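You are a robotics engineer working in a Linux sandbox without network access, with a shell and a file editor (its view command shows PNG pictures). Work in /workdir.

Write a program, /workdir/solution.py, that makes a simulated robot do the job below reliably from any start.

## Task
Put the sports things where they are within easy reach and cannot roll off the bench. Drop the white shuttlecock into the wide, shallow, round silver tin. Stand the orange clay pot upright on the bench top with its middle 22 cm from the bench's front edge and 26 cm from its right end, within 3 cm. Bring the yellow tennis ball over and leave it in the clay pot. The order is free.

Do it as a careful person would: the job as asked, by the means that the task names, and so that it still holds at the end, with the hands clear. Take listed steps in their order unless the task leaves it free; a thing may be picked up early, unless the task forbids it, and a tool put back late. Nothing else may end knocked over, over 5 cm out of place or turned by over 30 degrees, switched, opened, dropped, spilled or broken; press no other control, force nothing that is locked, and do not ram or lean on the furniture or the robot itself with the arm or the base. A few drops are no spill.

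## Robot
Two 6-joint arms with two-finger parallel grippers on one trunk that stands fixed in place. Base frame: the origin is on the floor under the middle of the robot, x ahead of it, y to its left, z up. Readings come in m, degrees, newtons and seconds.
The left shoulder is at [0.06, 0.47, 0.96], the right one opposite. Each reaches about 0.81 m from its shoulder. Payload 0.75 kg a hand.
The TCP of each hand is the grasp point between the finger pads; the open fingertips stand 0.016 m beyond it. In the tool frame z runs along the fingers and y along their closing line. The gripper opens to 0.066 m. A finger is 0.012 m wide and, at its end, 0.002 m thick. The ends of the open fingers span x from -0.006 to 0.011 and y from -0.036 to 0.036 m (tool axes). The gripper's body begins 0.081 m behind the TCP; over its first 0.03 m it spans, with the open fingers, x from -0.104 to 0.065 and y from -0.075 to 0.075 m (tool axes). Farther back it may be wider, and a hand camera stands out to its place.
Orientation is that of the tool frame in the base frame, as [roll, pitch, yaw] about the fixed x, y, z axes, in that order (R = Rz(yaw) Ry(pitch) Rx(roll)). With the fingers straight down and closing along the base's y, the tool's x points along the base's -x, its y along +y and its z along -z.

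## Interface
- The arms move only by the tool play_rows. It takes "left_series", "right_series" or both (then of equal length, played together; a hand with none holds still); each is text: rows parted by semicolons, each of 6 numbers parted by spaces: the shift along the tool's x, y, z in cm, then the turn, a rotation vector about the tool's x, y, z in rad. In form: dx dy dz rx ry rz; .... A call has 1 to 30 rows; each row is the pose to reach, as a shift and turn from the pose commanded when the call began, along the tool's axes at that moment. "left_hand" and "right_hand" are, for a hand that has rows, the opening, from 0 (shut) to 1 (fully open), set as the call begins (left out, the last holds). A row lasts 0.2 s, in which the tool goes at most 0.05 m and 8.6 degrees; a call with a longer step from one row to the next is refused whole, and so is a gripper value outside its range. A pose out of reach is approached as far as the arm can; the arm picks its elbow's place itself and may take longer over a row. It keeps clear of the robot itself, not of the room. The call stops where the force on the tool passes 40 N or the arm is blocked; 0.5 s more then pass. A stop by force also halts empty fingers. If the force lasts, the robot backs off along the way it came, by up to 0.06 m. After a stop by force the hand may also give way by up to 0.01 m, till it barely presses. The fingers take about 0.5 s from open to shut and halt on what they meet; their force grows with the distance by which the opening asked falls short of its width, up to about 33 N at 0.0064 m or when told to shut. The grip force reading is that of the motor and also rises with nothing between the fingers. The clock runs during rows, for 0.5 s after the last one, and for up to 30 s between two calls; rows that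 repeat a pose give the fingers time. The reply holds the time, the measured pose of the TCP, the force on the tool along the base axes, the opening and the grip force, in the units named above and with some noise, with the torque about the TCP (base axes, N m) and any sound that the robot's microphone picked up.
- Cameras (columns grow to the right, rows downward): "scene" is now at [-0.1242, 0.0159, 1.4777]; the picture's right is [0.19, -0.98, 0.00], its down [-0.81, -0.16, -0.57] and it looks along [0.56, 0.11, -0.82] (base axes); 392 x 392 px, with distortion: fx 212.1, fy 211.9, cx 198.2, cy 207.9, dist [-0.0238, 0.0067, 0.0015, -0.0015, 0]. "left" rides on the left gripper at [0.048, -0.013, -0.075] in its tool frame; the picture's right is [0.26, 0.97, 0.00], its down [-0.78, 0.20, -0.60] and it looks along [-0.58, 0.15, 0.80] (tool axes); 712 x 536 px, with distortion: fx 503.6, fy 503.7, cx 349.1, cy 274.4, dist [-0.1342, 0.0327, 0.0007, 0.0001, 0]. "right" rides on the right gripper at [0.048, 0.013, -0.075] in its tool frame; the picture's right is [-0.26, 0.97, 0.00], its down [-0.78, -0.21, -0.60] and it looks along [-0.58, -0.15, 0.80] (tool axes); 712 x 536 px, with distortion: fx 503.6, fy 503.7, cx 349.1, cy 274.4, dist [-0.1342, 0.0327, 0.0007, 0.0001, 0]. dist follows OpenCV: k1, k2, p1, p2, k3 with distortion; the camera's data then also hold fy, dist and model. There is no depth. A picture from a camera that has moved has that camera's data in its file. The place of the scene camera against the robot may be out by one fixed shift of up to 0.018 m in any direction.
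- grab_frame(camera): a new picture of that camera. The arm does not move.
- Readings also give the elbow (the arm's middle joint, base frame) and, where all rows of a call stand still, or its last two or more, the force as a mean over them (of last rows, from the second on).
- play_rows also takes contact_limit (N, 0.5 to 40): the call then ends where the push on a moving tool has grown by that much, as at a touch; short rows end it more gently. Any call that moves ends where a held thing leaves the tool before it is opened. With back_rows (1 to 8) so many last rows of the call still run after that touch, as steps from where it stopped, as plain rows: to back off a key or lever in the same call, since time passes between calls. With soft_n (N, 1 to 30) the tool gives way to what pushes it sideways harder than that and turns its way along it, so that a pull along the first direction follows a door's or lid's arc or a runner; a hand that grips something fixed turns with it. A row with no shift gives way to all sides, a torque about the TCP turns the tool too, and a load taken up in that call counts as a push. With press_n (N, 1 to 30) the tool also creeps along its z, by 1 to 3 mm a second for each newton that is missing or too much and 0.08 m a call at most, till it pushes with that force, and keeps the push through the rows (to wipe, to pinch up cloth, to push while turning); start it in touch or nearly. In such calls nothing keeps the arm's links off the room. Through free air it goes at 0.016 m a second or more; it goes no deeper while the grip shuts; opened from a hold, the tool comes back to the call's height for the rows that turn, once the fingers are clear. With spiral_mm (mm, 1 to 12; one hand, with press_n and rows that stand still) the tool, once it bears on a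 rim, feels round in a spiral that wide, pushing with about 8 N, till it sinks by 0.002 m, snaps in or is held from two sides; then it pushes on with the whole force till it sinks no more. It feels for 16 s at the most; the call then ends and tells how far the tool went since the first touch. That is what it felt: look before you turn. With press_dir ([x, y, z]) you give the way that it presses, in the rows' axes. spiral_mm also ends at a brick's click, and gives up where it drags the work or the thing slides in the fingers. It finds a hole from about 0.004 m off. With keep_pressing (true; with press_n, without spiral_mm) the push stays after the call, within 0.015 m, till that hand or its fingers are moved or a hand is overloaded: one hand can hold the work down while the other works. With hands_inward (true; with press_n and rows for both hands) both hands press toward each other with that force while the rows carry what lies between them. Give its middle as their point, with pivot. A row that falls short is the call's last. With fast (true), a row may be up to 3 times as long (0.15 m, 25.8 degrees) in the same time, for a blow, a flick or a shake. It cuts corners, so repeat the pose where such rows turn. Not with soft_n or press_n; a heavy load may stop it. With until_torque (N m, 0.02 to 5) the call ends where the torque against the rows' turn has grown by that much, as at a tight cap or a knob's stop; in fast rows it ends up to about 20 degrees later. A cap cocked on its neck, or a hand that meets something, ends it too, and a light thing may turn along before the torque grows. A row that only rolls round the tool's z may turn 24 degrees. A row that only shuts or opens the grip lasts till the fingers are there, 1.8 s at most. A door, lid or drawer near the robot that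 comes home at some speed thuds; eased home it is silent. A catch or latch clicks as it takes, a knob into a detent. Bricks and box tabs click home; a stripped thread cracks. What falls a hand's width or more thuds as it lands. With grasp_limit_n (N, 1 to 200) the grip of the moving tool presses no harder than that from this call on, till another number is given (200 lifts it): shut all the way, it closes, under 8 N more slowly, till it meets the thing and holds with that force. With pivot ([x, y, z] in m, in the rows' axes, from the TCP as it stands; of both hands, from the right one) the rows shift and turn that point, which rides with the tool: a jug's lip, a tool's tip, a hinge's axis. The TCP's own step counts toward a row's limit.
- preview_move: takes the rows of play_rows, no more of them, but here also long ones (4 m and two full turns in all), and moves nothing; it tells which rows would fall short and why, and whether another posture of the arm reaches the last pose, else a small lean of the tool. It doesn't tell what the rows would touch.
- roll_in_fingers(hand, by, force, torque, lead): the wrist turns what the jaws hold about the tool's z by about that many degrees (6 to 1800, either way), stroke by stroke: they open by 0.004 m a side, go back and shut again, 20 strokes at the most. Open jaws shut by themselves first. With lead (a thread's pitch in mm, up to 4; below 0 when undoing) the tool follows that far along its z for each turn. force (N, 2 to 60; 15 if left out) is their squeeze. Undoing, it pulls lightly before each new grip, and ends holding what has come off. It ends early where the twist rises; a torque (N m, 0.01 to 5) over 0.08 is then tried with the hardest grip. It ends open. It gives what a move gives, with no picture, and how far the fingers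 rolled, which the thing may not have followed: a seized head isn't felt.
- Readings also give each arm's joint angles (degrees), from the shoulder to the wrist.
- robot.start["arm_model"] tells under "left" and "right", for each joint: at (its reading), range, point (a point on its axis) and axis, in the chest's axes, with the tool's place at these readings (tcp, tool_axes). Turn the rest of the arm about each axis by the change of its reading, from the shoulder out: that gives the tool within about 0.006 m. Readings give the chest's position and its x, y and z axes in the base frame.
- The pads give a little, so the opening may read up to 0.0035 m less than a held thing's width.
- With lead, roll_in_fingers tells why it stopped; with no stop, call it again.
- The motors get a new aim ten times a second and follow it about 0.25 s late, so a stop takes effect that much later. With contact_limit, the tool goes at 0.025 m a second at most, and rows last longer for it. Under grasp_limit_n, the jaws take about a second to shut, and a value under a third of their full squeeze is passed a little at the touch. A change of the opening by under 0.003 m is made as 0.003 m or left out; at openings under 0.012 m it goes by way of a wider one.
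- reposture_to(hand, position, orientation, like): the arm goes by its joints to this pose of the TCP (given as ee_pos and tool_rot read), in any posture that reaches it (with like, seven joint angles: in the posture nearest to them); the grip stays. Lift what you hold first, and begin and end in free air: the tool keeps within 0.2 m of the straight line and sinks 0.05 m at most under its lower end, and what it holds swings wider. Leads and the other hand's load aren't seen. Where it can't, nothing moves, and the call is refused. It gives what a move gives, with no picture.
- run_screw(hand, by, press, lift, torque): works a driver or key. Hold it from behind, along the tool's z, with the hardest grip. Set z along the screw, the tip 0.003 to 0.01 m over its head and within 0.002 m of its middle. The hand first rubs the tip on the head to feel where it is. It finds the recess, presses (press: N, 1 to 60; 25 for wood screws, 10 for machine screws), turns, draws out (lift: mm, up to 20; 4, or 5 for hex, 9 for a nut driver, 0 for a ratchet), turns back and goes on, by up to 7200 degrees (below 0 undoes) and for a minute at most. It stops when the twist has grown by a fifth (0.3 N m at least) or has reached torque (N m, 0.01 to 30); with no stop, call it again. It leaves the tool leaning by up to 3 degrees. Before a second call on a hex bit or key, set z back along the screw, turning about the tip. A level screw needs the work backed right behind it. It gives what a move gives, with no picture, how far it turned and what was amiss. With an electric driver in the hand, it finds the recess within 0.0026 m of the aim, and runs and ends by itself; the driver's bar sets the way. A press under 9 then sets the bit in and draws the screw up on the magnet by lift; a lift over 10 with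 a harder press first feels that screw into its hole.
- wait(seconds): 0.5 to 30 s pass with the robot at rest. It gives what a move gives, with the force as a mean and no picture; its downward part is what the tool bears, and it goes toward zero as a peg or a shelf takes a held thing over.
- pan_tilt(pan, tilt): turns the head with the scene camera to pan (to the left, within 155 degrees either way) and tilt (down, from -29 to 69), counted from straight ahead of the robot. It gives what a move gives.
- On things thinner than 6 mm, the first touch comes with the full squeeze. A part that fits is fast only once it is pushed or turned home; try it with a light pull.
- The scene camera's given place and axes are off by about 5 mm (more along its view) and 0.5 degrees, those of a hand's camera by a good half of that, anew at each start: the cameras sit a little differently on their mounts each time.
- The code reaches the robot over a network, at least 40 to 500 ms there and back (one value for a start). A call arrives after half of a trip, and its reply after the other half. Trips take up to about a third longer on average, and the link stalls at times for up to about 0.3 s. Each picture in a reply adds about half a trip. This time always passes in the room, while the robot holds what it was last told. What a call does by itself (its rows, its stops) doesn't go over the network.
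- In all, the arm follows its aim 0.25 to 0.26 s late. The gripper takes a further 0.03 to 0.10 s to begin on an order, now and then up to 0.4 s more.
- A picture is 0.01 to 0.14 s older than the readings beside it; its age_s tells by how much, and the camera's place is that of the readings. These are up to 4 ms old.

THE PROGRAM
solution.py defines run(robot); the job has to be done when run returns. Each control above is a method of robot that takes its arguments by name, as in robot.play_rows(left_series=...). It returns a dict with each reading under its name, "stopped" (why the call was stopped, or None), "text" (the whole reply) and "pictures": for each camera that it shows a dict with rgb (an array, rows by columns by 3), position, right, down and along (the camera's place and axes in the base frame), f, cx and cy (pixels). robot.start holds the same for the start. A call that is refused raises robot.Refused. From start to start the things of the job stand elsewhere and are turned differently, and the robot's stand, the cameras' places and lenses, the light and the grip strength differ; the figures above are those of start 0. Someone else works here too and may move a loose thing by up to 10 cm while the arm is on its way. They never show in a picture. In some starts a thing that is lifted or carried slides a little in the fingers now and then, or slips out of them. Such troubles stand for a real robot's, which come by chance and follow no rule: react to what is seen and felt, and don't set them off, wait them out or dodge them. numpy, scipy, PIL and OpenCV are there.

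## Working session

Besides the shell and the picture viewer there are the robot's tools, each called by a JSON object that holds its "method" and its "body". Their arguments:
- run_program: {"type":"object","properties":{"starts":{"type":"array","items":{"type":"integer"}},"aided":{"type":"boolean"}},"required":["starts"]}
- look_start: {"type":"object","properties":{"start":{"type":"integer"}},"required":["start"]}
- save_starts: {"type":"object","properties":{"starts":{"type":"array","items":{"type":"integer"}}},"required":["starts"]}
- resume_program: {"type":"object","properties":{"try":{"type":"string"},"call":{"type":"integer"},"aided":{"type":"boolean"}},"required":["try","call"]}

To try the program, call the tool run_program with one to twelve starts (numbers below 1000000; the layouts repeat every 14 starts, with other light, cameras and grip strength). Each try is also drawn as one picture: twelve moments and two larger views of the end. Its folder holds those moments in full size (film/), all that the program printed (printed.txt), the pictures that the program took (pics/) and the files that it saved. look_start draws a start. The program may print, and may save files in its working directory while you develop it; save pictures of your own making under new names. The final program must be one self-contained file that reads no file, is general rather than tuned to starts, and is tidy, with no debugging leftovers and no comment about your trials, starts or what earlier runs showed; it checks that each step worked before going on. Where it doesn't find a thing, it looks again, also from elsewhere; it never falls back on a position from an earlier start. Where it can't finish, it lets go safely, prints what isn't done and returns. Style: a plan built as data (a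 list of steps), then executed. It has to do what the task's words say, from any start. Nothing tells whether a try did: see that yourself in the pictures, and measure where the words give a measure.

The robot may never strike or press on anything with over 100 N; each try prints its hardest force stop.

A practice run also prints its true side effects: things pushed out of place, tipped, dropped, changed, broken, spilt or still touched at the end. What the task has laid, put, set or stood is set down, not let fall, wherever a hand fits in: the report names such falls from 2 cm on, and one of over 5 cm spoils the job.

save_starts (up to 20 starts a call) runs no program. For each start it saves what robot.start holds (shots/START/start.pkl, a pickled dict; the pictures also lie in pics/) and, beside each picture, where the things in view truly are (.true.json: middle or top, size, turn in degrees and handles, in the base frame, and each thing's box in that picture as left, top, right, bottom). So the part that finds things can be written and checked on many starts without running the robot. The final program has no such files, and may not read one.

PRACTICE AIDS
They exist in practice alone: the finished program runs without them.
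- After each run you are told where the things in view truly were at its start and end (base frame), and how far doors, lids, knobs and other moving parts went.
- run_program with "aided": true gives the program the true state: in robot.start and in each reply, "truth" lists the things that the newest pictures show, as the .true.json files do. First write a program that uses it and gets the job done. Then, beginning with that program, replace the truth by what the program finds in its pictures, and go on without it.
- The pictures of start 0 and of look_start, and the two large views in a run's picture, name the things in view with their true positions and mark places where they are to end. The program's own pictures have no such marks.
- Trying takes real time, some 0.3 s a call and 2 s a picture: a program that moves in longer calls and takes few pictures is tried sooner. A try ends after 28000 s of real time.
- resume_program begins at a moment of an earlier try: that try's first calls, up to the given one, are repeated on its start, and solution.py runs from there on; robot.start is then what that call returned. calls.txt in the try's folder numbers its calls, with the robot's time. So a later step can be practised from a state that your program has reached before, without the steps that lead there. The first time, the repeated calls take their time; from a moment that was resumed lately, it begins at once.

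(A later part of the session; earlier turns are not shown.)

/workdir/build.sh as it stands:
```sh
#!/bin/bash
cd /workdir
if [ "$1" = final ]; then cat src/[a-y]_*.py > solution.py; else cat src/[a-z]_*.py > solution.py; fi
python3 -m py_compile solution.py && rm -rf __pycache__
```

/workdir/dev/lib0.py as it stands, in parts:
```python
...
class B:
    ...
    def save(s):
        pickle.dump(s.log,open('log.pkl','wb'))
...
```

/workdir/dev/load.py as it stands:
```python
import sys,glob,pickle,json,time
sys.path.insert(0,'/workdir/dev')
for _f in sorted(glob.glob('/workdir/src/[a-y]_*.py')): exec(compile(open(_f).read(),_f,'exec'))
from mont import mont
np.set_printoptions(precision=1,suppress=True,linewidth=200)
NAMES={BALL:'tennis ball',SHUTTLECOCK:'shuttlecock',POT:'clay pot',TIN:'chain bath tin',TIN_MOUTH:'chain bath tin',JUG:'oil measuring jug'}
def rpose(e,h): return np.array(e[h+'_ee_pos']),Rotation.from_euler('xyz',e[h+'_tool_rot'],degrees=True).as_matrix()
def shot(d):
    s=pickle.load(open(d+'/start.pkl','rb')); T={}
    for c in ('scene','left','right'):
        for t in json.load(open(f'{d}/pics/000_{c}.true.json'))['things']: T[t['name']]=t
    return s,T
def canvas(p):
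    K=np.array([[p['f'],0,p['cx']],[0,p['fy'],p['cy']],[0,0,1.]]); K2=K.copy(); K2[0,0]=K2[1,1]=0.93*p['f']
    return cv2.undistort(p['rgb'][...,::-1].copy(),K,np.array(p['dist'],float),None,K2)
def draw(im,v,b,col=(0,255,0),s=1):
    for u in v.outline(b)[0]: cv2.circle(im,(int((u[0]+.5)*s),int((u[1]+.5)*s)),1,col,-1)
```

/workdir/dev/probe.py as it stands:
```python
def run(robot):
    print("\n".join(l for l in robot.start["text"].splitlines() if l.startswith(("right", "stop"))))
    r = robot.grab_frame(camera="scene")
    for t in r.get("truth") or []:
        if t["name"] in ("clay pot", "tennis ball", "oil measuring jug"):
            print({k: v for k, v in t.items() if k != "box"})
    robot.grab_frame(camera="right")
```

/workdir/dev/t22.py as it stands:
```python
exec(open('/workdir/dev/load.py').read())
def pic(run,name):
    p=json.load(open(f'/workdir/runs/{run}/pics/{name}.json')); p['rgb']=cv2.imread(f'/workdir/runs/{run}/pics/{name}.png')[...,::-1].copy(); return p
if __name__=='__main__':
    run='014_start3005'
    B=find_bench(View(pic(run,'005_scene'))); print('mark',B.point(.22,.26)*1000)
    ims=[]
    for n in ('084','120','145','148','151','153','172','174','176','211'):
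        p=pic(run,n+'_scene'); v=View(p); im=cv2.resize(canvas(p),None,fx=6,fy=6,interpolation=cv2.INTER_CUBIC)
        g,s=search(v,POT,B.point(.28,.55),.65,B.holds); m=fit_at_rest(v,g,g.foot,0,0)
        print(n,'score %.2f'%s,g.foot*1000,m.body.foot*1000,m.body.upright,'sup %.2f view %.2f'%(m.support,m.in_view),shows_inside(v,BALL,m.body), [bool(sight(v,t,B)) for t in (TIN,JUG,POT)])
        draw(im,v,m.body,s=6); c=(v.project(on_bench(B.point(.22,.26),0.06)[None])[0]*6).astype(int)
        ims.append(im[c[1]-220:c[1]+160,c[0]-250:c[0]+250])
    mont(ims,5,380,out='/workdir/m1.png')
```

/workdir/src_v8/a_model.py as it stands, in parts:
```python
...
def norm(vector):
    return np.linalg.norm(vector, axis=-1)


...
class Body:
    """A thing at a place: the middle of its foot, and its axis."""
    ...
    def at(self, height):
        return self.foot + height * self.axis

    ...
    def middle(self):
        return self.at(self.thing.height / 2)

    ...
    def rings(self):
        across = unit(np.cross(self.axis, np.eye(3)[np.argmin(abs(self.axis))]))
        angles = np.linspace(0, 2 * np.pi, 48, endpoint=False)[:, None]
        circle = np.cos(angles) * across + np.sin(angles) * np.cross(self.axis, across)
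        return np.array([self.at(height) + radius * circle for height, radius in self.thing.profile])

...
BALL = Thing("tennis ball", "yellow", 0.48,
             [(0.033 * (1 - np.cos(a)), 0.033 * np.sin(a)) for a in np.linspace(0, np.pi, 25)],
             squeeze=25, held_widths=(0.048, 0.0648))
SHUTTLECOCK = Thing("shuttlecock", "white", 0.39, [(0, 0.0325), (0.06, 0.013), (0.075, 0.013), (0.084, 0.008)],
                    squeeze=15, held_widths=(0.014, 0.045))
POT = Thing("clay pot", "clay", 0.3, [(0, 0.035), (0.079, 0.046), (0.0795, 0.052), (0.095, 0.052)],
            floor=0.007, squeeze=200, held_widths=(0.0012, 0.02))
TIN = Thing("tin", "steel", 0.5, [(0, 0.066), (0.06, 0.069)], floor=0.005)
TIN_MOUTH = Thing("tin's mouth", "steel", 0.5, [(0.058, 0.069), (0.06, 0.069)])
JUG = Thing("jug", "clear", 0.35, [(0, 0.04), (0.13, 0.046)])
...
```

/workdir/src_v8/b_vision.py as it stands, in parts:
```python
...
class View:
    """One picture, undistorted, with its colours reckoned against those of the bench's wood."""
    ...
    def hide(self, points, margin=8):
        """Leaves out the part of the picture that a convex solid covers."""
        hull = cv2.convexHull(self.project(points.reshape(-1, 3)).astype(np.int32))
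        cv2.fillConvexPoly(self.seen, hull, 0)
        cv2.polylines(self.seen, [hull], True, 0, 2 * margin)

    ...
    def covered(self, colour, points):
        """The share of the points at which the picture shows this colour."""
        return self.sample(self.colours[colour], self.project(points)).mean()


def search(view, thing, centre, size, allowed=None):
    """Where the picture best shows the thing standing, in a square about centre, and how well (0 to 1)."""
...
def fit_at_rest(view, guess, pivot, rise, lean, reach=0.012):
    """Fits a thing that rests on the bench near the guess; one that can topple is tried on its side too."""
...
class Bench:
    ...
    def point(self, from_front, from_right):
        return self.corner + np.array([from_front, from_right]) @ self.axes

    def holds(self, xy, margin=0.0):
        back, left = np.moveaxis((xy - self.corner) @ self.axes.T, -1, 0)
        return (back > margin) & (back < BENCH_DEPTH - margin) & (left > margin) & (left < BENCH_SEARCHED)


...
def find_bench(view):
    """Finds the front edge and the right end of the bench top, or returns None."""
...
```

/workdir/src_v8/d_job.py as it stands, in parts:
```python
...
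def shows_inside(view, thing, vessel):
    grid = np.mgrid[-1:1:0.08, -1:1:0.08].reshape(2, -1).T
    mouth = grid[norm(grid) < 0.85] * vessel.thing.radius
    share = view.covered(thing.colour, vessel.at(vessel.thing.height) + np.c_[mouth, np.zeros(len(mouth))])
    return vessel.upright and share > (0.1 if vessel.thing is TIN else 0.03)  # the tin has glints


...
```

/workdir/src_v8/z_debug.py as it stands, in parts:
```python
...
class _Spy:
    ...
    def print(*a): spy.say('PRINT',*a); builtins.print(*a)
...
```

{"method": "resume_program", "body": {"try": "030_start7006", "call": 91, "aided": true}}

```text
start 7006: the program ran to its end; ended at 138 s after 2 calls; force stops 0; side effects: tennis ball is still touched; picture: runs/031_start7006/film.png
truly, at the start (base frame, m): shuttlecock middle [0.32, 0.081, 0.902], turned 114.0 degrees; chain bath tin middle [0.547, 0.177, 0.89], turned -179.0 degrees; clay pot middle [0.459, -0.175, 0.907], turned -126.0 degrees; parts bench top top [0.43, 0.35, 0.86], turned -90.0 degrees; tennis ball middle [0.44, 0.029, 0.893], turned -85.0 degrees; oil measuring jug middle [0.54, 0.016, 0.925], turned -90.0 degrees; shop rag middle [0.47, 0.351, 0.861], its own corners [[0.339, 0.385, 0.861], [0.34, 0.383, 0.863], [0.575, 0.43, 0.863], [0.575, 0.432, 0.861]], 52% lying open
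truly, at the end (base frame, m): shuttlecock middle [0.551, 0.174, 0.906], turned 141.0 degrees; chain bath tin middle [0.547, 0.177, 0.89], turned -179.0 degrees; clay pot middle [0.417, -0.089, 0.907], turned -119.0 degrees; parts bench top top [0.43, 0.35, 0.86], turned -90.0 degrees; tennis ball middle [0.446, 0.026, 0.908], turned -87.0 degrees; oil measuring jug middle [0.54, 0.016, 0.925], turned -90.0 degrees; angles drawer middle [0.416, -0.02, 0.723], slid to 0.0 (shut 0.0, open 0.408); grout sponge middle [0.68, 0.07, 0.883]; empty soda can middle [0.31, 0.7, 0.921], turned -90.0 degrees; wax tin middle [0.29, 0.49, 0.873], turned -90.0 degrees; wax pad middle [0.288, 0.625, 0.874]; sanding sponge middle [0.68, 0.23, 0.873]; shop rag middle [0.47, 0.351, 0.861], its own corners [[0.339, 0.385, 0.861], [0.34, 0.383, 0.863], [0.575, 0.43, 0.863], [0.575, 0.432, 0.861]], 52% lying open; M12 x 25 drawer middle [0.77, 0.021, 1.083], slid to 0.0 (shut 0.0, open 0.115); M12 x 20 drawer middle [0.77, 0.115, 1.083], slid to 0.0 (shut 0.0, open 0.115); M12 x 30 drawer middle [0.77, -0.073, 1.083], slid to 0.0 (shut 0.0, open 0.115)
truly, parts that move: drill press chuck guard turns from 0 (shut) to 100 (open) degrees: 0 at the start, 0 to 0 on the way, 0 at the end; angles drawer slides from 0 (shut) to 408 (open) mm: 0 at the start, 0 to 0 on the way, 0 at the end; M12 x 20 drawer slides from 0 (shut) to 115 (open) mm: 0 at the start, 0 to 0 on the way, 0 at the end; M12 x 25 drawer slides from 0 (shut) to 115 (open) mm: 0 at the start, 0 to 0 on the way, 0 at the end; M10 x 20 drawer slides from 0 (shut) to 115 (open) mm: 0 at the start, 0 to 0 on the way, 0 at the end; M10 x 25 drawer slides from 0 (shut) to 115 (open) mm: 0 at the start, 0 to 0 on the way, 0 at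 the end; M8 x 20 drawer slides from 0 (shut) to 115 (open) mm: 0 at the start, 0 to 0 on the way, 0 at the end; M12 x 30 drawer slides from 0 (shut) to 115 (open) mm: 0 at the start, 0 to 0 on the way, 0 at the end
right_ee_pos: [0.4421, 0.0241, 0.9119]
right_tool_rot: [-178.1, 39.1, 173.2]
right_ft_force: [-4.0, -7.2, -9.1]
right_torque: [0.27, -0.22, 0.18]
right_gripper_width: 0.0603
right_gripper_force: 22.5
right_joint angles: [63.4, 53.8, 0.0, 40.6, -38.5, 76.1, 77.2]
right_elbow: [0.1839, -0.222, 1.0892]
right joints allow a turn about the tool's z of: [90.0, -250.0]
{'name': 'clay pot', 'centre': [0.417, -0.089, 0.907], 'size': [0.105, 0.102, 0.095], 'yaw': -119.0, 'tilt': 0, 'foot_top_z': [0.86, 0.955]}
{'name': 'tennis ball', 'centre': [0.446, 0.026, 0.907], 'size': [0.066, 0.066, 0.066], 'yaw': -87.0, 'tilt': 10, 'foot_top_z': [0.869, 0.946]}
{'name': 'oil measuring jug', 'centre': [0.54, 0.016, 0.925], 'size': [0.092, 0.09, 0.13], 'yaw': -90.0, 'tilt': 0, 'foot_top_z': [0.86, 0.99]}
```

```bash
cd /workdir && ./build.sh final; d=$(ls -d runs/* | tail -1); cat $d/printed.txt; ls $d/pics; python3 - <<E
from PIL import Image, ImageDraw
import glob
fs=['runs/030_start7006/pics/086_scene.png','runs/030_start7006/pics/102_scene.png']+sorted(glob.glob('$d/pics/*scene.png'))[-1:]+['runs/030_start7006/pics/089_right.png','runs/030_start7006/pics/101_right.png']+sorted(glob.glob('$d/pics/*right.png'))[-1:]
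o=Image.new('RGB',(600*3,480*2))
for i,f in enumerate(fs):
    im=Image.open(f).convert('RGB')
    if 'scene' in f: im=im.crop((140,140,290,260))
    im=im.resize((600,480),Image.LANCZOS); ImageDraw.Draw(im).text((5,5),f,fill=(255,0,0)); o.paste(im,(600*(i%3),480*(i//3)))
o.save('m1.png')
E
```

```text
right_ee_pos: [0.4421, 0.0241, 0.9119]
right_tool_rot: [-178.1, 39.1, 173.2]
right_ft_force: [-4.0, -7.2, -9.1]
right_torque: [0.27, -0.22, 0.18]
right_gripper_width: 0.0603
right_gripper_force: 22.5
right_joint angles: [63.4, 53.8, 0.0, 40.6, -38.5, 76.1, 77.2]
right_elbow: [0.1839, -0.222, 1.0892]
right joints allow a turn about the tool's z of: [90.0, -250.0]
{'name': 'clay pot', 'centre': [0.417, -0.089, 0.907], 'size': [0.105, 0.102, 0.095], 'yaw': -119.0, 'tilt': 0, 'foot_top_z': [0.86, 0.955]}
{'name': 'tennis ball', 'centre': [0.446, 0.026, 0.907], 'size': [0.066, 0.066, 0.066], 'yaw': -87.0, 'tilt': 10, 'foot_top_z': [0.869, 0.946]}
{'name': 'oil measuring jug', 'centre': [0.54, 0.016, 0.925], 'size': [0.092, 0.09, 0.13], 'yaw': -90.0, 'tilt': 0, 'foot_top_z': [0.86, 0.99]}
114_scene.json
114_scene.png
115_right.json
115_right.png
```

View /workdir/m1.png

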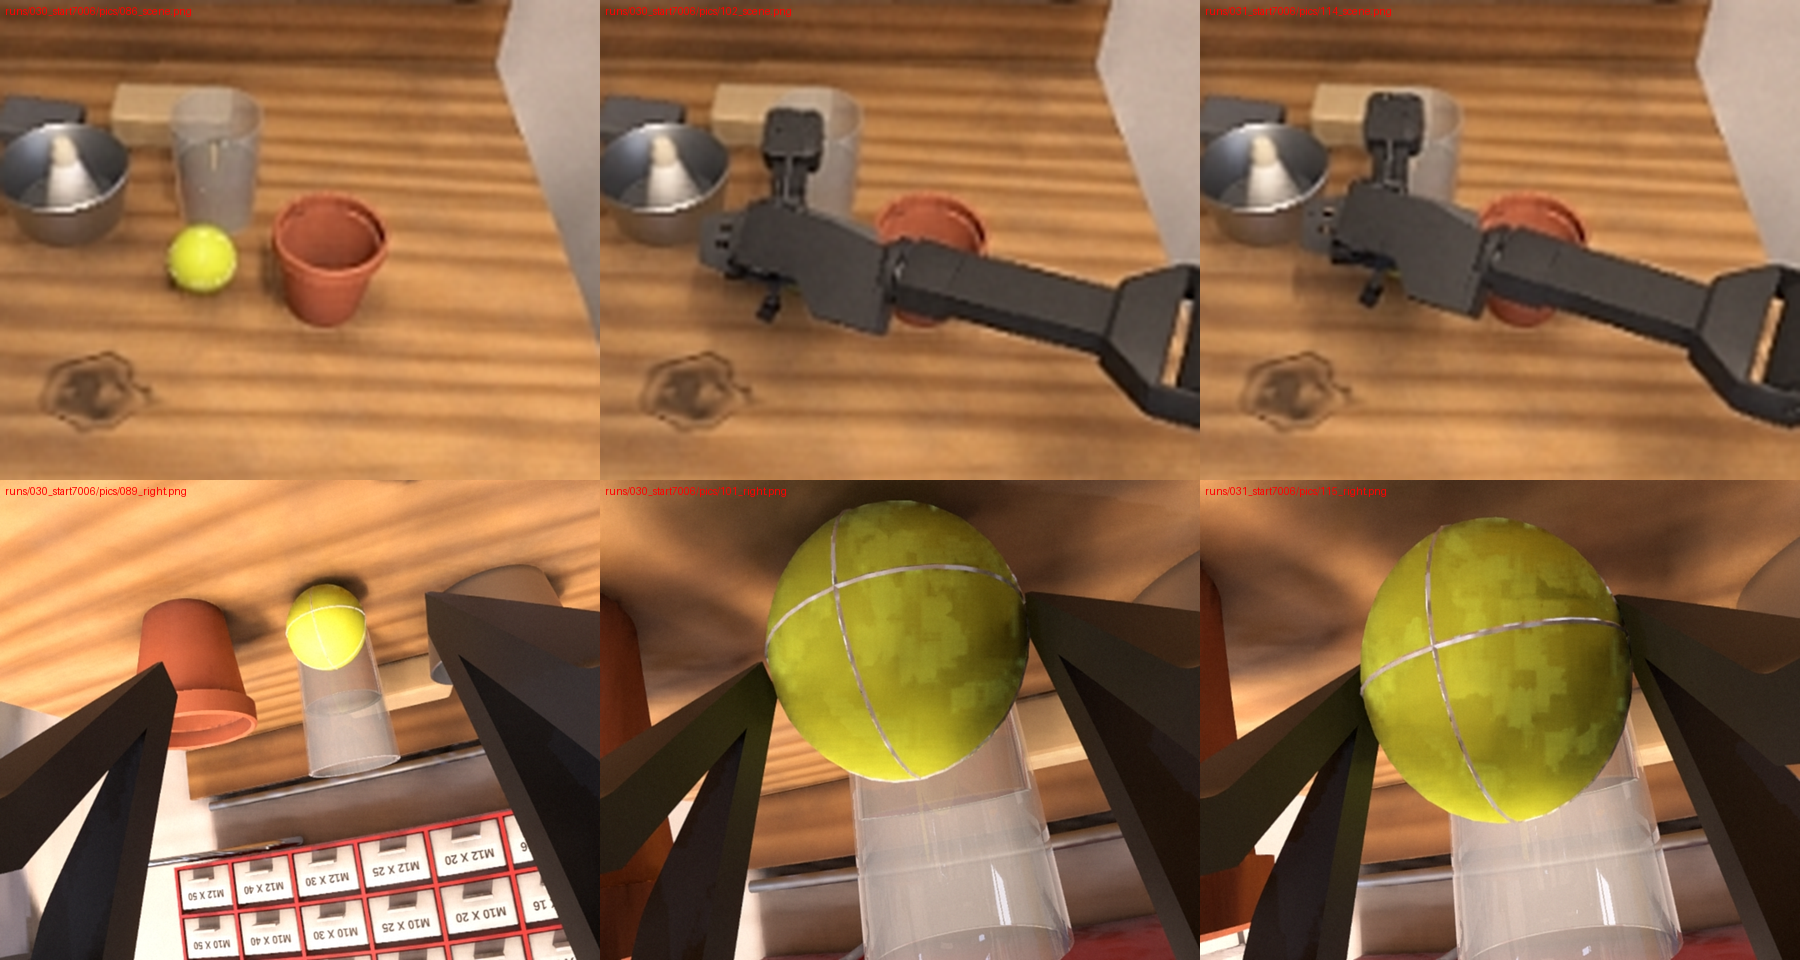

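```bash
cd /workdir && cp dev/probe.py solution.py
```

```text
(no output)
```

{"method": "resume_program", "body": {"try": "030_start7006", "call": 92, "aided": true}}

```text
start 7006: the program ran to its end; ended at 140 s after 2 calls; force stops 1, the hardest at 40 N; side effects: tennis ball is still touched; picture: runs/032_start7006/film.png
truly, at the start (base frame, m): shuttlecock middle [0.32, 0.081, 0.902], turned 114.0 degrees; chain bath tin middle [0.547, 0.177, 0.89], turned -179.0 degrees; clay pot middle [0.459, -0.175, 0.907], turned -126.0 degrees; parts bench top top [0.43, 0.35, 0.86], turned -90.0 degrees; tennis ball middle [0.44, 0.029, 0.893], turned -85.0 degrees; oil measuring jug middle [0.54, 0.016, 0.925], turned -90.0 degrees; shop rag middle [0.47, 0.351, 0.861], its own corners [[0.339, 0.385, 0.861], [0.34, 0.383, 0.863], [0.575, 0.43, 0.863], [0.575, 0.432, 0.861]], 52% lying open
truly, at the end (base frame, m): shuttlecock middle [0.551, 0.174, 0.906], turned 141.0 degrees; chain bath tin middle [0.547, 0.177, 0.89], turned -179.0 degrees; clay pot middle [0.417, -0.089, 0.907], turned -119.0 degrees; parts bench top top [0.43, 0.35, 0.86], turned -90.0 degrees; tennis ball middle [0.448, 0.026, 0.92], turned -88.0 degrees; oil measuring jug middle [0.54, 0.016, 0.925], turned -90.0 degrees; angles drawer middle [0.416, -0.02, 0.723], slid to 0.0 (shut 0.0, open 0.408); grout sponge middle [0.68, 0.07, 0.883]; empty soda can middle [0.31, 0.7, 0.921], turned -90.0 degrees; wax tin middle [0.29, 0.49, 0.873], turned -90.0 degrees; wax pad middle [0.288, 0.625, 0.874]; sanding sponge middle [0.68, 0.23, 0.873]; shop rag middle [0.47, 0.351, 0.861], its own corners [[0.339, 0.385, 0.861], [0.34, 0.383, 0.863], [0.575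, 0.43, 0.863], [0.575, 0.432, 0.861]], 52% lying open; empty soda can middle [0.31, 0.8, 0.921], turned -90.0 degrees; M12 x 25 drawer middle [0.77, 0.021, 1.083], slid to 0.0 (shut 0.0, open 0.115); M12 x 20 drawer middle [0.77, 0.115, 1.083], slid to 0.0 (shut 0.0, open 0.115)
truly, parts that move: angles drawer slides from 0 (shut) to 408 (open) mm: 0 at the start, 0 to 0 on the way, 0 at the end; M12 x 25 drawer slides from 0 (shut) to 115 (open) mm: 0 at the start, 0 to 0 on the way, 0 at the end; M12 x 20 drawer slides from 0 (shut) to 115 (open) mm: 0 at the start, 0 to 0 on the way, 0 at the end
right_ee_pos: [0.4437, 0.0245, 0.9245]
right_tool_rot: [-179.9, 39.9, 171.5]
right_ft_force: [-6.3, -11.7, -2.4]
right_torque: [0.03, -0.07, 0.0]
right_gripper_width: 0.0603
right_gripper_force: 22.5
right_joint angles: [63.4, 52.8, 0.0, 40.4, -38.9, 76.2, 77.9]
right_elbow: [0.1829, -0.224, 1.0942]
right joints allow a turn about the tool's z of: [90.0, -250.0]
stops so far: 1, the hardest at 40 N
stopped in row 4 (right hand): the force on the tool passed its limit at 40 N (the readings are from after the stop); the commanded pose is now the measured one
{'name': 'clay pot', 'centre': [0.417, -0.089, 0.907], 'size': [0.105, 0.102, 0.095], 'yaw': -119.0, 'tilt': 0, 'foot_top_z': [0.86, 0.955]}
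{'name': 'tennis ball', 'centre': [0.448, 0.026, 0.92], 'size': [0.066, 0.066, 0.066], 'yaw': -88.0, 'tilt': 9, 'foot_top_z': [0.882, 0.958]}
{'name': 'oil measuring jug', 'centre': [0.54, 0.016, 0.925], 'size': [0.092, 0.09, 0.13], 'yaw': -90.0, 'tilt': 0, 'foot_top_z': [0.86, 0.99]}
```

```bash
cd /workdir && ./build.sh final; python3 - <<'E'
import glob,re,numpy as np
# force read in free air against the wrist's span, from the traced runs
rows=[]
for f in glob.glob('/workdir/runs/0[012]*/trace.txt'):
    for l in open(f):
        m=re.search(r' d \[(.*?)\] p \[(.*?)\] F \[(.*?)\] T([\d.]+) w ([\d.]+) [\d.-]+ s(\d+) ?(.*)',l)
        if m:
            F=np.array(eval(m[3])); rows.append((int(m[6]),np.linalg.norm(F),float(m[4]),bool(m[7].strip()),f.split('/')[3]))
a=np.array([r[:3] for r in rows]); print(len(a))
for lo in range(440,600,10):
    k=(a[:,0]>=lo)&(a[:,0]<lo+10)
    if k.any(): print(lo,k.sum(),'F med %.0f p95 %.0f max %.0f'%(np.median(a[k,1]),np.percentile(a[k,1],95),a[k,1].max()))
print([r for r in rows if r[3]])
E
```

```text
1405
440 22 F med 9 p95 18 max 21
450 27 F med 10 p95 21 max 22
460 34 F med 9 p95 18 max 21
470 43 F med 10 p95 22 max 23
480 31 F med 14 p95 23 max 25
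490 19 F med 18 p95 23 max 23
500 56 F med 12 p95 24 max 26
510 100 F med 8 p95 22 max 26
520 177 F med 9 p95 24 max 27
530 189 F med 10 p95 23 max 28
540 205 F med 12 p95 27 max 29
550 133 F med 13 p95 28 max 31
560 68 F med 13 p95 30 max 33
570 31 F med 9 p95 30 max 32
580 8 F med 13 p95 34 max 35
590 1 F med 23 p95 23 max 23
[(449, np.float64(0.9486832980505138), 0.24, True, '022_start2105'), (441, np.float64(1.9261360284258224), 0.24, True, '022_start2104')]
```

```bash
cd /workdir && cat > dev/t37.py <<'E'
exec(open('/workdir/dev/t22.py').read().split("if __name__")[0])
import os
rows={'scene':[],'hand':[]}
seen=set()
for d in sorted(glob.glob('/workdir/runs/*'))+sorted(glob.glob('/workdir/shots/*')):
    st=d.split('start')[-1] if 'runs' in d else d.split('/')[-1]
    if st in seen: continue
    fs=sorted(glob.glob(d+'/pics/*.png'))
    sc=[f for f in fs if 'scene' in f]; hd=[f for f in fs if 'scene' not in f and '000_' not in f]
    if not sc: continue
    seen.add(st)
    for kind,f in (('scene',sc[1] if len(sc)>1 else sc[0]),('hand',hd[0] if hd else None),('hand',hd[-8] if len(hd)>8 else None)):
        if not f: continue
        p=json.load(open(f[:-4]+'.json')); p['rgb']=cv2.imread(f)[...,::-1].copy(); v=View(p)
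        rows[kind].append((*v.wood,st,f))
np.set_printoptions(precision=2)
for k,r in rows.items():
    a=np.array([x[:3] for x in r]); print(k,len(a)); print(np.percentile(a,[0,2,10,50,90,98,100],axis=0).T)
    b=a[:,2]+a[:,0]; print(' brightest',[(r[i][3],a[i].round(2).tolist()) for i in np.argsort(-b)[:6]]); print(' darkest',[(r[i][3],a[i].round(2).tolist()) for i in np.argsort(b)[:4]])
pickle.dump(rows,open('/workdir/dev/t37.pkl','wb'))
E
python3 dev/t37.py; ls shots | wc -l
```

```text
scene 184
[[0.25 0.33 0.35 0.38 0.42 0.44 0.5 ]
 [0.43 0.46 0.5  0.52 0.55 0.57 0.58]
 [4.47 4.54 4.6  4.73 4.89 4.96 5.02]]
 brightest [('7003', [0.4699999988079071, 0.5699999928474426, 4.96999979019165]), ('5001', [0.3700000047683716, 0.5199999809265137, 5.019999980926514]), ('4013', [0.3700000047683716, 0.5299999713897705, 5.010000228881836]), ('2006', [0.4399999976158142, 0.550000011920929, 4.909999847412109]), ('8', [0.3700000047683716, 0.5, 4.980000019073486]), ('2011', [0.4699999988079071, 0.5699999928474426, 4.860000133514404])]
 darkest [('133', [0.3799999952316284, 0.550000011920929, 4.480000019073486]), ('5021', [0.4099999964237213, 0.5400000214576721, 4.46999979019165]), ('2019', [0.3400000035762787, 0.47999998927116394, 4.570000171661377]), ('2101', [0.4300000071525574, 0.5600000023841858, 4.489999771118164])]
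hand 260
[[0.28 0.31 0.33 0.36 0.41 0.44 0.49]
 [0.41 0.45 0.46 0.5  0.54 0.56 0.59]
 [4.36 4.52 4.73 4.91 5.07 5.13 5.25]]
 brightest [('4012', [0.28999999165534973, 0.44999998807907104, 5.25]), ('2010', [0.3400000035762787, 0.47999998927116394, 5.159999847412109]), ('2012', [0.36000001430511475, 0.46000000834465027, 5.139999866485596]), ('1009', [0.33000001311302185, 0.46000000834465027, 5.150000095367432]), ('7000', [0.3700000047683716, 0.47999998927116394, 5.110000133514404]), ('3001', [0.4099999964237213, 0.5199999809265137, 5.059999942779541])]
 darkest [('2011', [0.3799999952316284, 0.49000000953674316, 4.360000133514404]), ('6002', [0.4000000059604645, 0.4699999988079071, 4.429999828338623]), ('202', [0.38999998569488525, 0.4699999988079071, 4.449999809265137]), ('2109', [0.4000000059604645, 0.5400000214576721, 4.449999809265137])]
54
```

```bash
cd /workdir && cat > dev/t38.py <<'E'
exec(open('/workdir/dev/t22.py').read().split("if __name__")[0])
import os
from multiprocessing import Pool
cv2.setNumThreads(1)
VAR={'as is':None,'bright warm':(0.49,0.58,5.05),'brightest':(0.38,0.52,5.15),'bright cool':(0.25,0.43,5.08),'dark warm':(0.49,0.58,4.42),'dark cool':(0.25,0.43,4.42)}
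def varied(p,t):
    if t is None: return p
    d=np.array(t)-View(p).wood; gain=np.exp([d[2]+d[0],d[2],d[2]-d[1]])
    return {**p,'rgb':np.clip((p['rgb']+4.0)*gain-4,0,255).astype(np.uint8)}
def probe(view,thing,B,others):
    free=lambda xy: np.all([B.holds(xy),*(norm(xy-b.middle[:2])>b.thing.radius for b in others)],axis=0)
    g,s=search(view,TIN_MOUTH if thing is TIN else thing,B.point(.28,.55),.65,free); m=fit_at_rest(view,g,g.foot,0,0)
    return Body(thing,m.body.foot,m.body.axis),s,m.support*m.good,m.in_view
def one(a):
    run,stage=a; sc=sorted(os.path.basename(f)[:-4] for f in glob.glob(f'/workdir/runs/{run}/pics/*scene.png'))
    p0=pic(run,sc[1] if stage=='first' else sc[-1]); B0=find_bench(View(pic(run,sc[1]))); out=[]; ref={}
    for name,t in VAR.items():
        v=View(varied(p0,t))
        if stage=='first':
            B=find_bench(v); out.append((run,stage,name,'bench',norm(B.point(.22,.26)-B0.point(.22,.26)) if B else 9,0,0,0,0))
        shown={}
        for thing,ves in ((TIN,None),(POT,None),(JUG,None),(SHUTTLECOCK,TIN),(BALL,POT)):
            share=-1
            if ves in shown:
                V=shown[ves]; grid=np.mgrid[-1:1:0.08,-1:1:0.08].reshape(2,-1).T; mouth=grid[norm(grid)<0.85]*ves.radius
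                share=v.covered(thing.colour,V.at(ves.height)+np.c_[mouth,np.zeros(len(mouth))])
                if shows_inside(v,thing,V): v.hide(V.rings(),margin=1)
            b,s,sup,iv=probe(v,thing,B0,shown.values()); ref.setdefault(thing,b)
            out.append((run,stage,name,thing.name,norm(b.middle-ref[thing].middle),s,sup,share,b.upright))
            if s>=thing.least and sup>0.65: shown[thing]=b
    return out
if __name__=='__main__':
    runs=[os.path.basename(d) for d in sorted(glob.glob('/workdir/runs/030_*')+glob.glob('/workdir/runs/025_*'))]
    jobs=[(r,s) for r in runs for s in ('first','last') if not (s=='last' and '7003' in r)]
    with Pool(2) as p: out=sum(p.map(one,jobs,1),[])
    pickle.dump(out,open(f'/workdir/dev/t38_{sys.argv[1]}.pkl','wb'))
E
cat > dev/t39.py <<'E'
import pickle,sys,numpy as np
out=pickle.load(open(f'/workdir/dev/t38_{sys.argv[1]}.pkl','rb'))
for stage in ('first','last'):
    for th in dict.fromkeys(x[3] for x in out if x[1]==stage):
        for var in dict.fromkeys(x[2] for x in out):
            a=np.array([x[4:] for x in out if x[1:4]==(stage,var,th)],float)
            print('%-5s %-11s %-11s off max %5.1f  score %.2f/%.2f/%.2f  sup %.2f/%.2f/%.2f  share %.2f..%.2f lying %d'%(stage,th,var,a[:,0].max()*1000,*np.percentile(a[:,1],[0,50,100]),*np.percentile(a[:,2],[0,50,100]),a[:,3].min(),a[:,3].max(),(a[:,4]==0).sum()))
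E
OMP_NUM_THREADS=1 OPENBLAS_NUM_THREADS=1 python3 dev/t38.py old && python3 dev/t39.py old
```

```text
first bench       as is       off max   0.0  score 0.00/0.00/0.00  sup 0.00/0.00/0.00  share 0.00..0.00 lying 24
first bench       bright warm off max 9000.0  score 0.00/0.00/0.00  sup 0.00/0.00/0.00  share 0.00..0.00 lying 24
first bench       brightest   off max 9000.0  score 0.00/0.00/0.00  sup 0.00/0.00/0.00  share 0.00..0.00 lying 24
first bench       bright cool off max   6.7  score 0.00/0.00/0.00  sup 0.00/0.00/0.00  share 0.00..0.00 lying 24
first bench       dark warm   off max   1.3  score 0.00/0.00/0.00  sup 0.00/0.00/0.00  share 0.00..0.00 lying 24
first bench       dark cool   off max   0.8  score 0.00/0.00/0.00  sup 0.00/0.00/0.00  share 0.00..0.00 lying 24
first tin         as is       off max   0.0  score 0.71/0.77/0.88  sup 0.81/0.86/1.00  share -1.00..-1.00 lying 0
first tin         bright warm off max   1.5  score 0.49/0.77/0.87  sup 0.81/0.88/1.00  share -1.00..-1.00 lying 0
first tin         brightest   off max   1.0  score 0.64/0.73/0.81  sup 0.80/0.85/1.00  share -1.00..-1.00 lying 0
first tin         bright cool off max   0.9  score 0.70/0.76/0.87  sup 0.80/0.85/1.00  share -1.00..-1.00 lying 0
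first tin         dark warm   off max   0.6  score 0.73/0.79/0.89  sup 0.81/0.86/1.00  share -1.00..-1.00 lying 0
first tin         dark cool   off max   0.6  score 0.72/0.78/0.89  sup 0.80/0.85/1.00  share -1.00..-1.00 lying 0
first clay pot    as is       off max   0.0  score 0.65/0.68/0.70  sup 0.99/1.00/1.00  share -1.00..-1.00 lying 0
first clay pot    bright warm off max   5.0  score 0.62/0.66/0.68  sup 0.97/1.00/1.00  share -1.00..-1.00 lying 0
first clay pot    brightest   off max   5.2  score 0.61/0.66/0.68  sup 0.99/1.00/1.00  share -1.00..-1.00 lying 0
first clay pot    bright cool off max   0.4  score 0.65/0.68/0.70  sup 0.99/1.00/1.00  share -1.00..-1.00 lying 0
first clay pot    dark warm   off max   0.7  score 0.65/0.68/0.69  sup 0.99/1.00/1.00  share -1.00..-1.00 lying 0
first clay pot    dark cool   off max   0.6  score 0.65/0.68/0.69  sup 0.99/1.00/1.00  share -1.00..-1.00 lying 0
first jug         as is       off max   0.0  score 0.55/0.59/0.62  sup 0.94/1.00/1.00  share -1.00..-1.00 lying 0
first jug         bright warm off max 217.2  score 0.34/0.56/0.60  sup 0.64/0.92/0.98  share -1.00..-1.00 lying 0
first jug         brightest   off max   3.2  score 0.46/0.55/0.62  sup 0.85/0.92/0.98  share -1.00..-1.00 lying 0
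first jug         bright cool off max   1.2  score 0.55/0.60/0.63  sup 0.93/1.00/1.00  share -1.00..-1.00 lying 0
first jug         dark warm   off max   1.1  score 0.52/0.56/0.60  sup 0.94/1.00/1.00  share -1.00..-1.00 lying 0
first jug         dark cool   off max   1.2  score 0.56/0.59/0.62  sup 0.94/1.00/1.00  share -1.00..-1.00 lying 0
first shuttlecock as is       off max   0.0  score 0.38/0.77/0.78  sup 0.89/1.00/1.00  share 0.00..0.03 lying 0
first shuttlecock bright warm off max 526.3  score 0.14/0.31/0.76  sup 0.00/0.70/1.00  share -1.00..0.15 lying 21
first shuttlecock brightest   off max 499.9  score 0.30/0.39/0.49  sup 0.00/0.59/0.67  share 0.00..0.05 lying 19
first shuttlecock bright cool off max   1.6  score 0.74/0.77/0.78  sup 0.94/1.00/1.00  share 0.00..0.06 lying 0
first shuttlecock dark warm   off max   1.3  score 0.29/0.75/0.77  sup 0.90/1.00/1.00  share 0.00..0.01 lying 0
first shuttlecock dark cool   off max   0.5  score 0.39/0.76/0.78  sup 0.90/1.00/1.00  share 0.00..0.02 lying 0
first tennis ball as is       off max   0.0  score 0.73/0.76/0.79  sup 0.99/1.00/1.00  share 0.00..0.00 lying 0
first tennis ball bright warm off max   2.8  score 0.68/0.77/0.78  sup 0.98/1.00/1.00  share 0.00..0.00 lying 0
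first tennis ball brightest   off max   1.5  score 0.67/0.75/0.77  sup 0.95/1.00/1.00  share 0.00..0.00 lying 0
first tennis ball bright cool off max   2.2  score 0.46/0.48/0.78  sup 0.76/1.00/1.00  share 0.00..0.00 lying 0
first tennis ball dark warm   off max   0.3  score 0.72/0.76/0.78  sup 0.99/1.00/1.00  share 0.00..0.00 lying 0
first tennis ball dark cool   off max   0.4  score 0.73/0.77/0.79  sup 0.99/1.00/1.00  share 0.00..0.00 lying 0
last  tin         as is       off max   0.0  score 0.60/0.67/0.79  sup 0.80/0.86/1.00  share -1.00..-1.00 lying 0
last  tin         bright warm off max   0.6  score 0.59/0.67/0.77  sup 0.81/0.88/1.00  share -1.00..-1.00 lying 0
last  tin         brightest   off max   1.0  score 0.58/0.65/0.76  sup 0.80/0.85/1.00  share -1.00..-1.00 lying 0
last  tin         bright cool off max   1.0  score 0.60/0.66/0.78  sup 0.79/0.86/1.00  share -1.00..-1.00 lying 0
last  tin         dark warm   off max   0.4  score 0.61/0.68/0.80  sup 0.81/0.87/1.00  share -1.00..-1.00 lying 0
last  tin         dark cool   off max   0.5  score 0.61/0.67/0.80  sup 0.80/0.86/1.00  share -1.00..-1.00 lying 0
last  clay pot    as is       off max   0.0  score 0.41/0.43/0.46  sup 0.98/1.00/1.00  share -1.00..-1.00 lying 0
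last  clay pot    bright warm off max   2.5  score 0.39/0.41/0.44  sup 0.97/1.00/1.00  share -1.00..-1.00 lying 0
last  clay pot    brightest   off max   2.4  score 0.39/0.41/0.43  sup 0.97/1.00/1.00  share -1.00..-1.00 lying 0
last  clay pot    bright cool off max   0.9  score 0.41/0.43/0.46  sup 0.97/1.00/1.00  share -1.00..-1.00 lying 0
last  clay pot    dark warm   off max   0.4  score 0.41/0.43/0.46  sup 0.99/1.00/1.00  share -1.00..-1.00 lying 0
last  clay pot    dark cool   off max   0.3  score 0.41/0.43/0.45  sup 0.99/1.00/1.00  share -1.00..-1.00 lying 0
last  jug         as is       off max   0.0  score 0.56/0.58/0.62  sup 0.94/1.00/1.00  share -1.00..-1.00 lying 0
last  jug         bright warm off max   2.9  score 0.52/0.55/0.60  sup 0.86/0.93/0.98  share -1.00..-1.00 lying 0
last  jug         brightest   off max   2.6  score 0.48/0.56/0.60  sup 0.86/0.92/0.98  share -1.00..-1.00 lying 0
last  jug         bright cool off max   0.6  score 0.55/0.60/0.62  sup 0.94/1.00/1.00  share -1.00..-1.00 lying 0
last  jug         dark warm   off max   0.6  score 0.53/0.56/0.61  sup 0.94/1.00/1.00  share -1.00..-1.00 lying 0
last  jug         dark cool   off max   0.5  score 0.56/0.59/0.63  sup 0.94/1.00/1.00  share -1.00..-1.00 lying 0
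last  shuttlecock as is       off max   0.0  score 0.29/0.33/0.36  sup 0.00/0.56/0.70  share 0.24..0.36 lying 11
last  shuttlecock bright warm off max 393.0  score 0.13/0.29/0.36  sup 0.59/0.72/0.83  share 0.02..0.08 lying 23
last  shuttlecock brightest   off max 507.6  score 0.29/0.37/0.47  sup 0.00/0.61/0.74  share 0.05..0.18 lying 18
last  shuttlecock bright cool off max 375.5  score 0.32/0.34/0.37  sup 0.00/0.55/0.71  share 0.25..0.36 lying 13
last  shuttlecock dark warm   off max 378.6  score 0.22/0.29/0.36  sup 0.00/0.00/0.65  share 0.20..0.32 lying 4
last  shuttlecock dark cool   off max 395.8  score 0.30/0.33/0.35  sup 0.00/0.00/0.71  share 0.22..0.34 lying 6
last  tennis ball as is       off max   0.0  score 0.00/0.08/0.33  sup 0.00/0.90/1.00  share 0.13..0.18 lying 0
last  tennis ball bright warm off max 1051.1  score 0.58/0.59/0.61  sup 0.60/0.70/0.80  share 0.17..0.22 lying 0
last  tennis ball brightest   off max 1051.9  score 0.58/0.59/0.61  sup 0.64/0.69/0.78  share 0.18..0.22 lying 0
last  tennis ball bright cool off max 1048.7  score 0.02/0.28/0.38  sup 0.70/0.75/0.95  share 0.09..0.15 lying 0
last  tennis ball dark warm   off max   2.7  score 0.00/0.08/0.33  sup 0.00/0.90/0.99  share 0.12..0.17 lying 0
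last  tennis ball dark cool   off max   2.8  score 0.00/0.08/0.33  sup 0.00/0.90/1.00  share 0.13..0.18 lying 0
```

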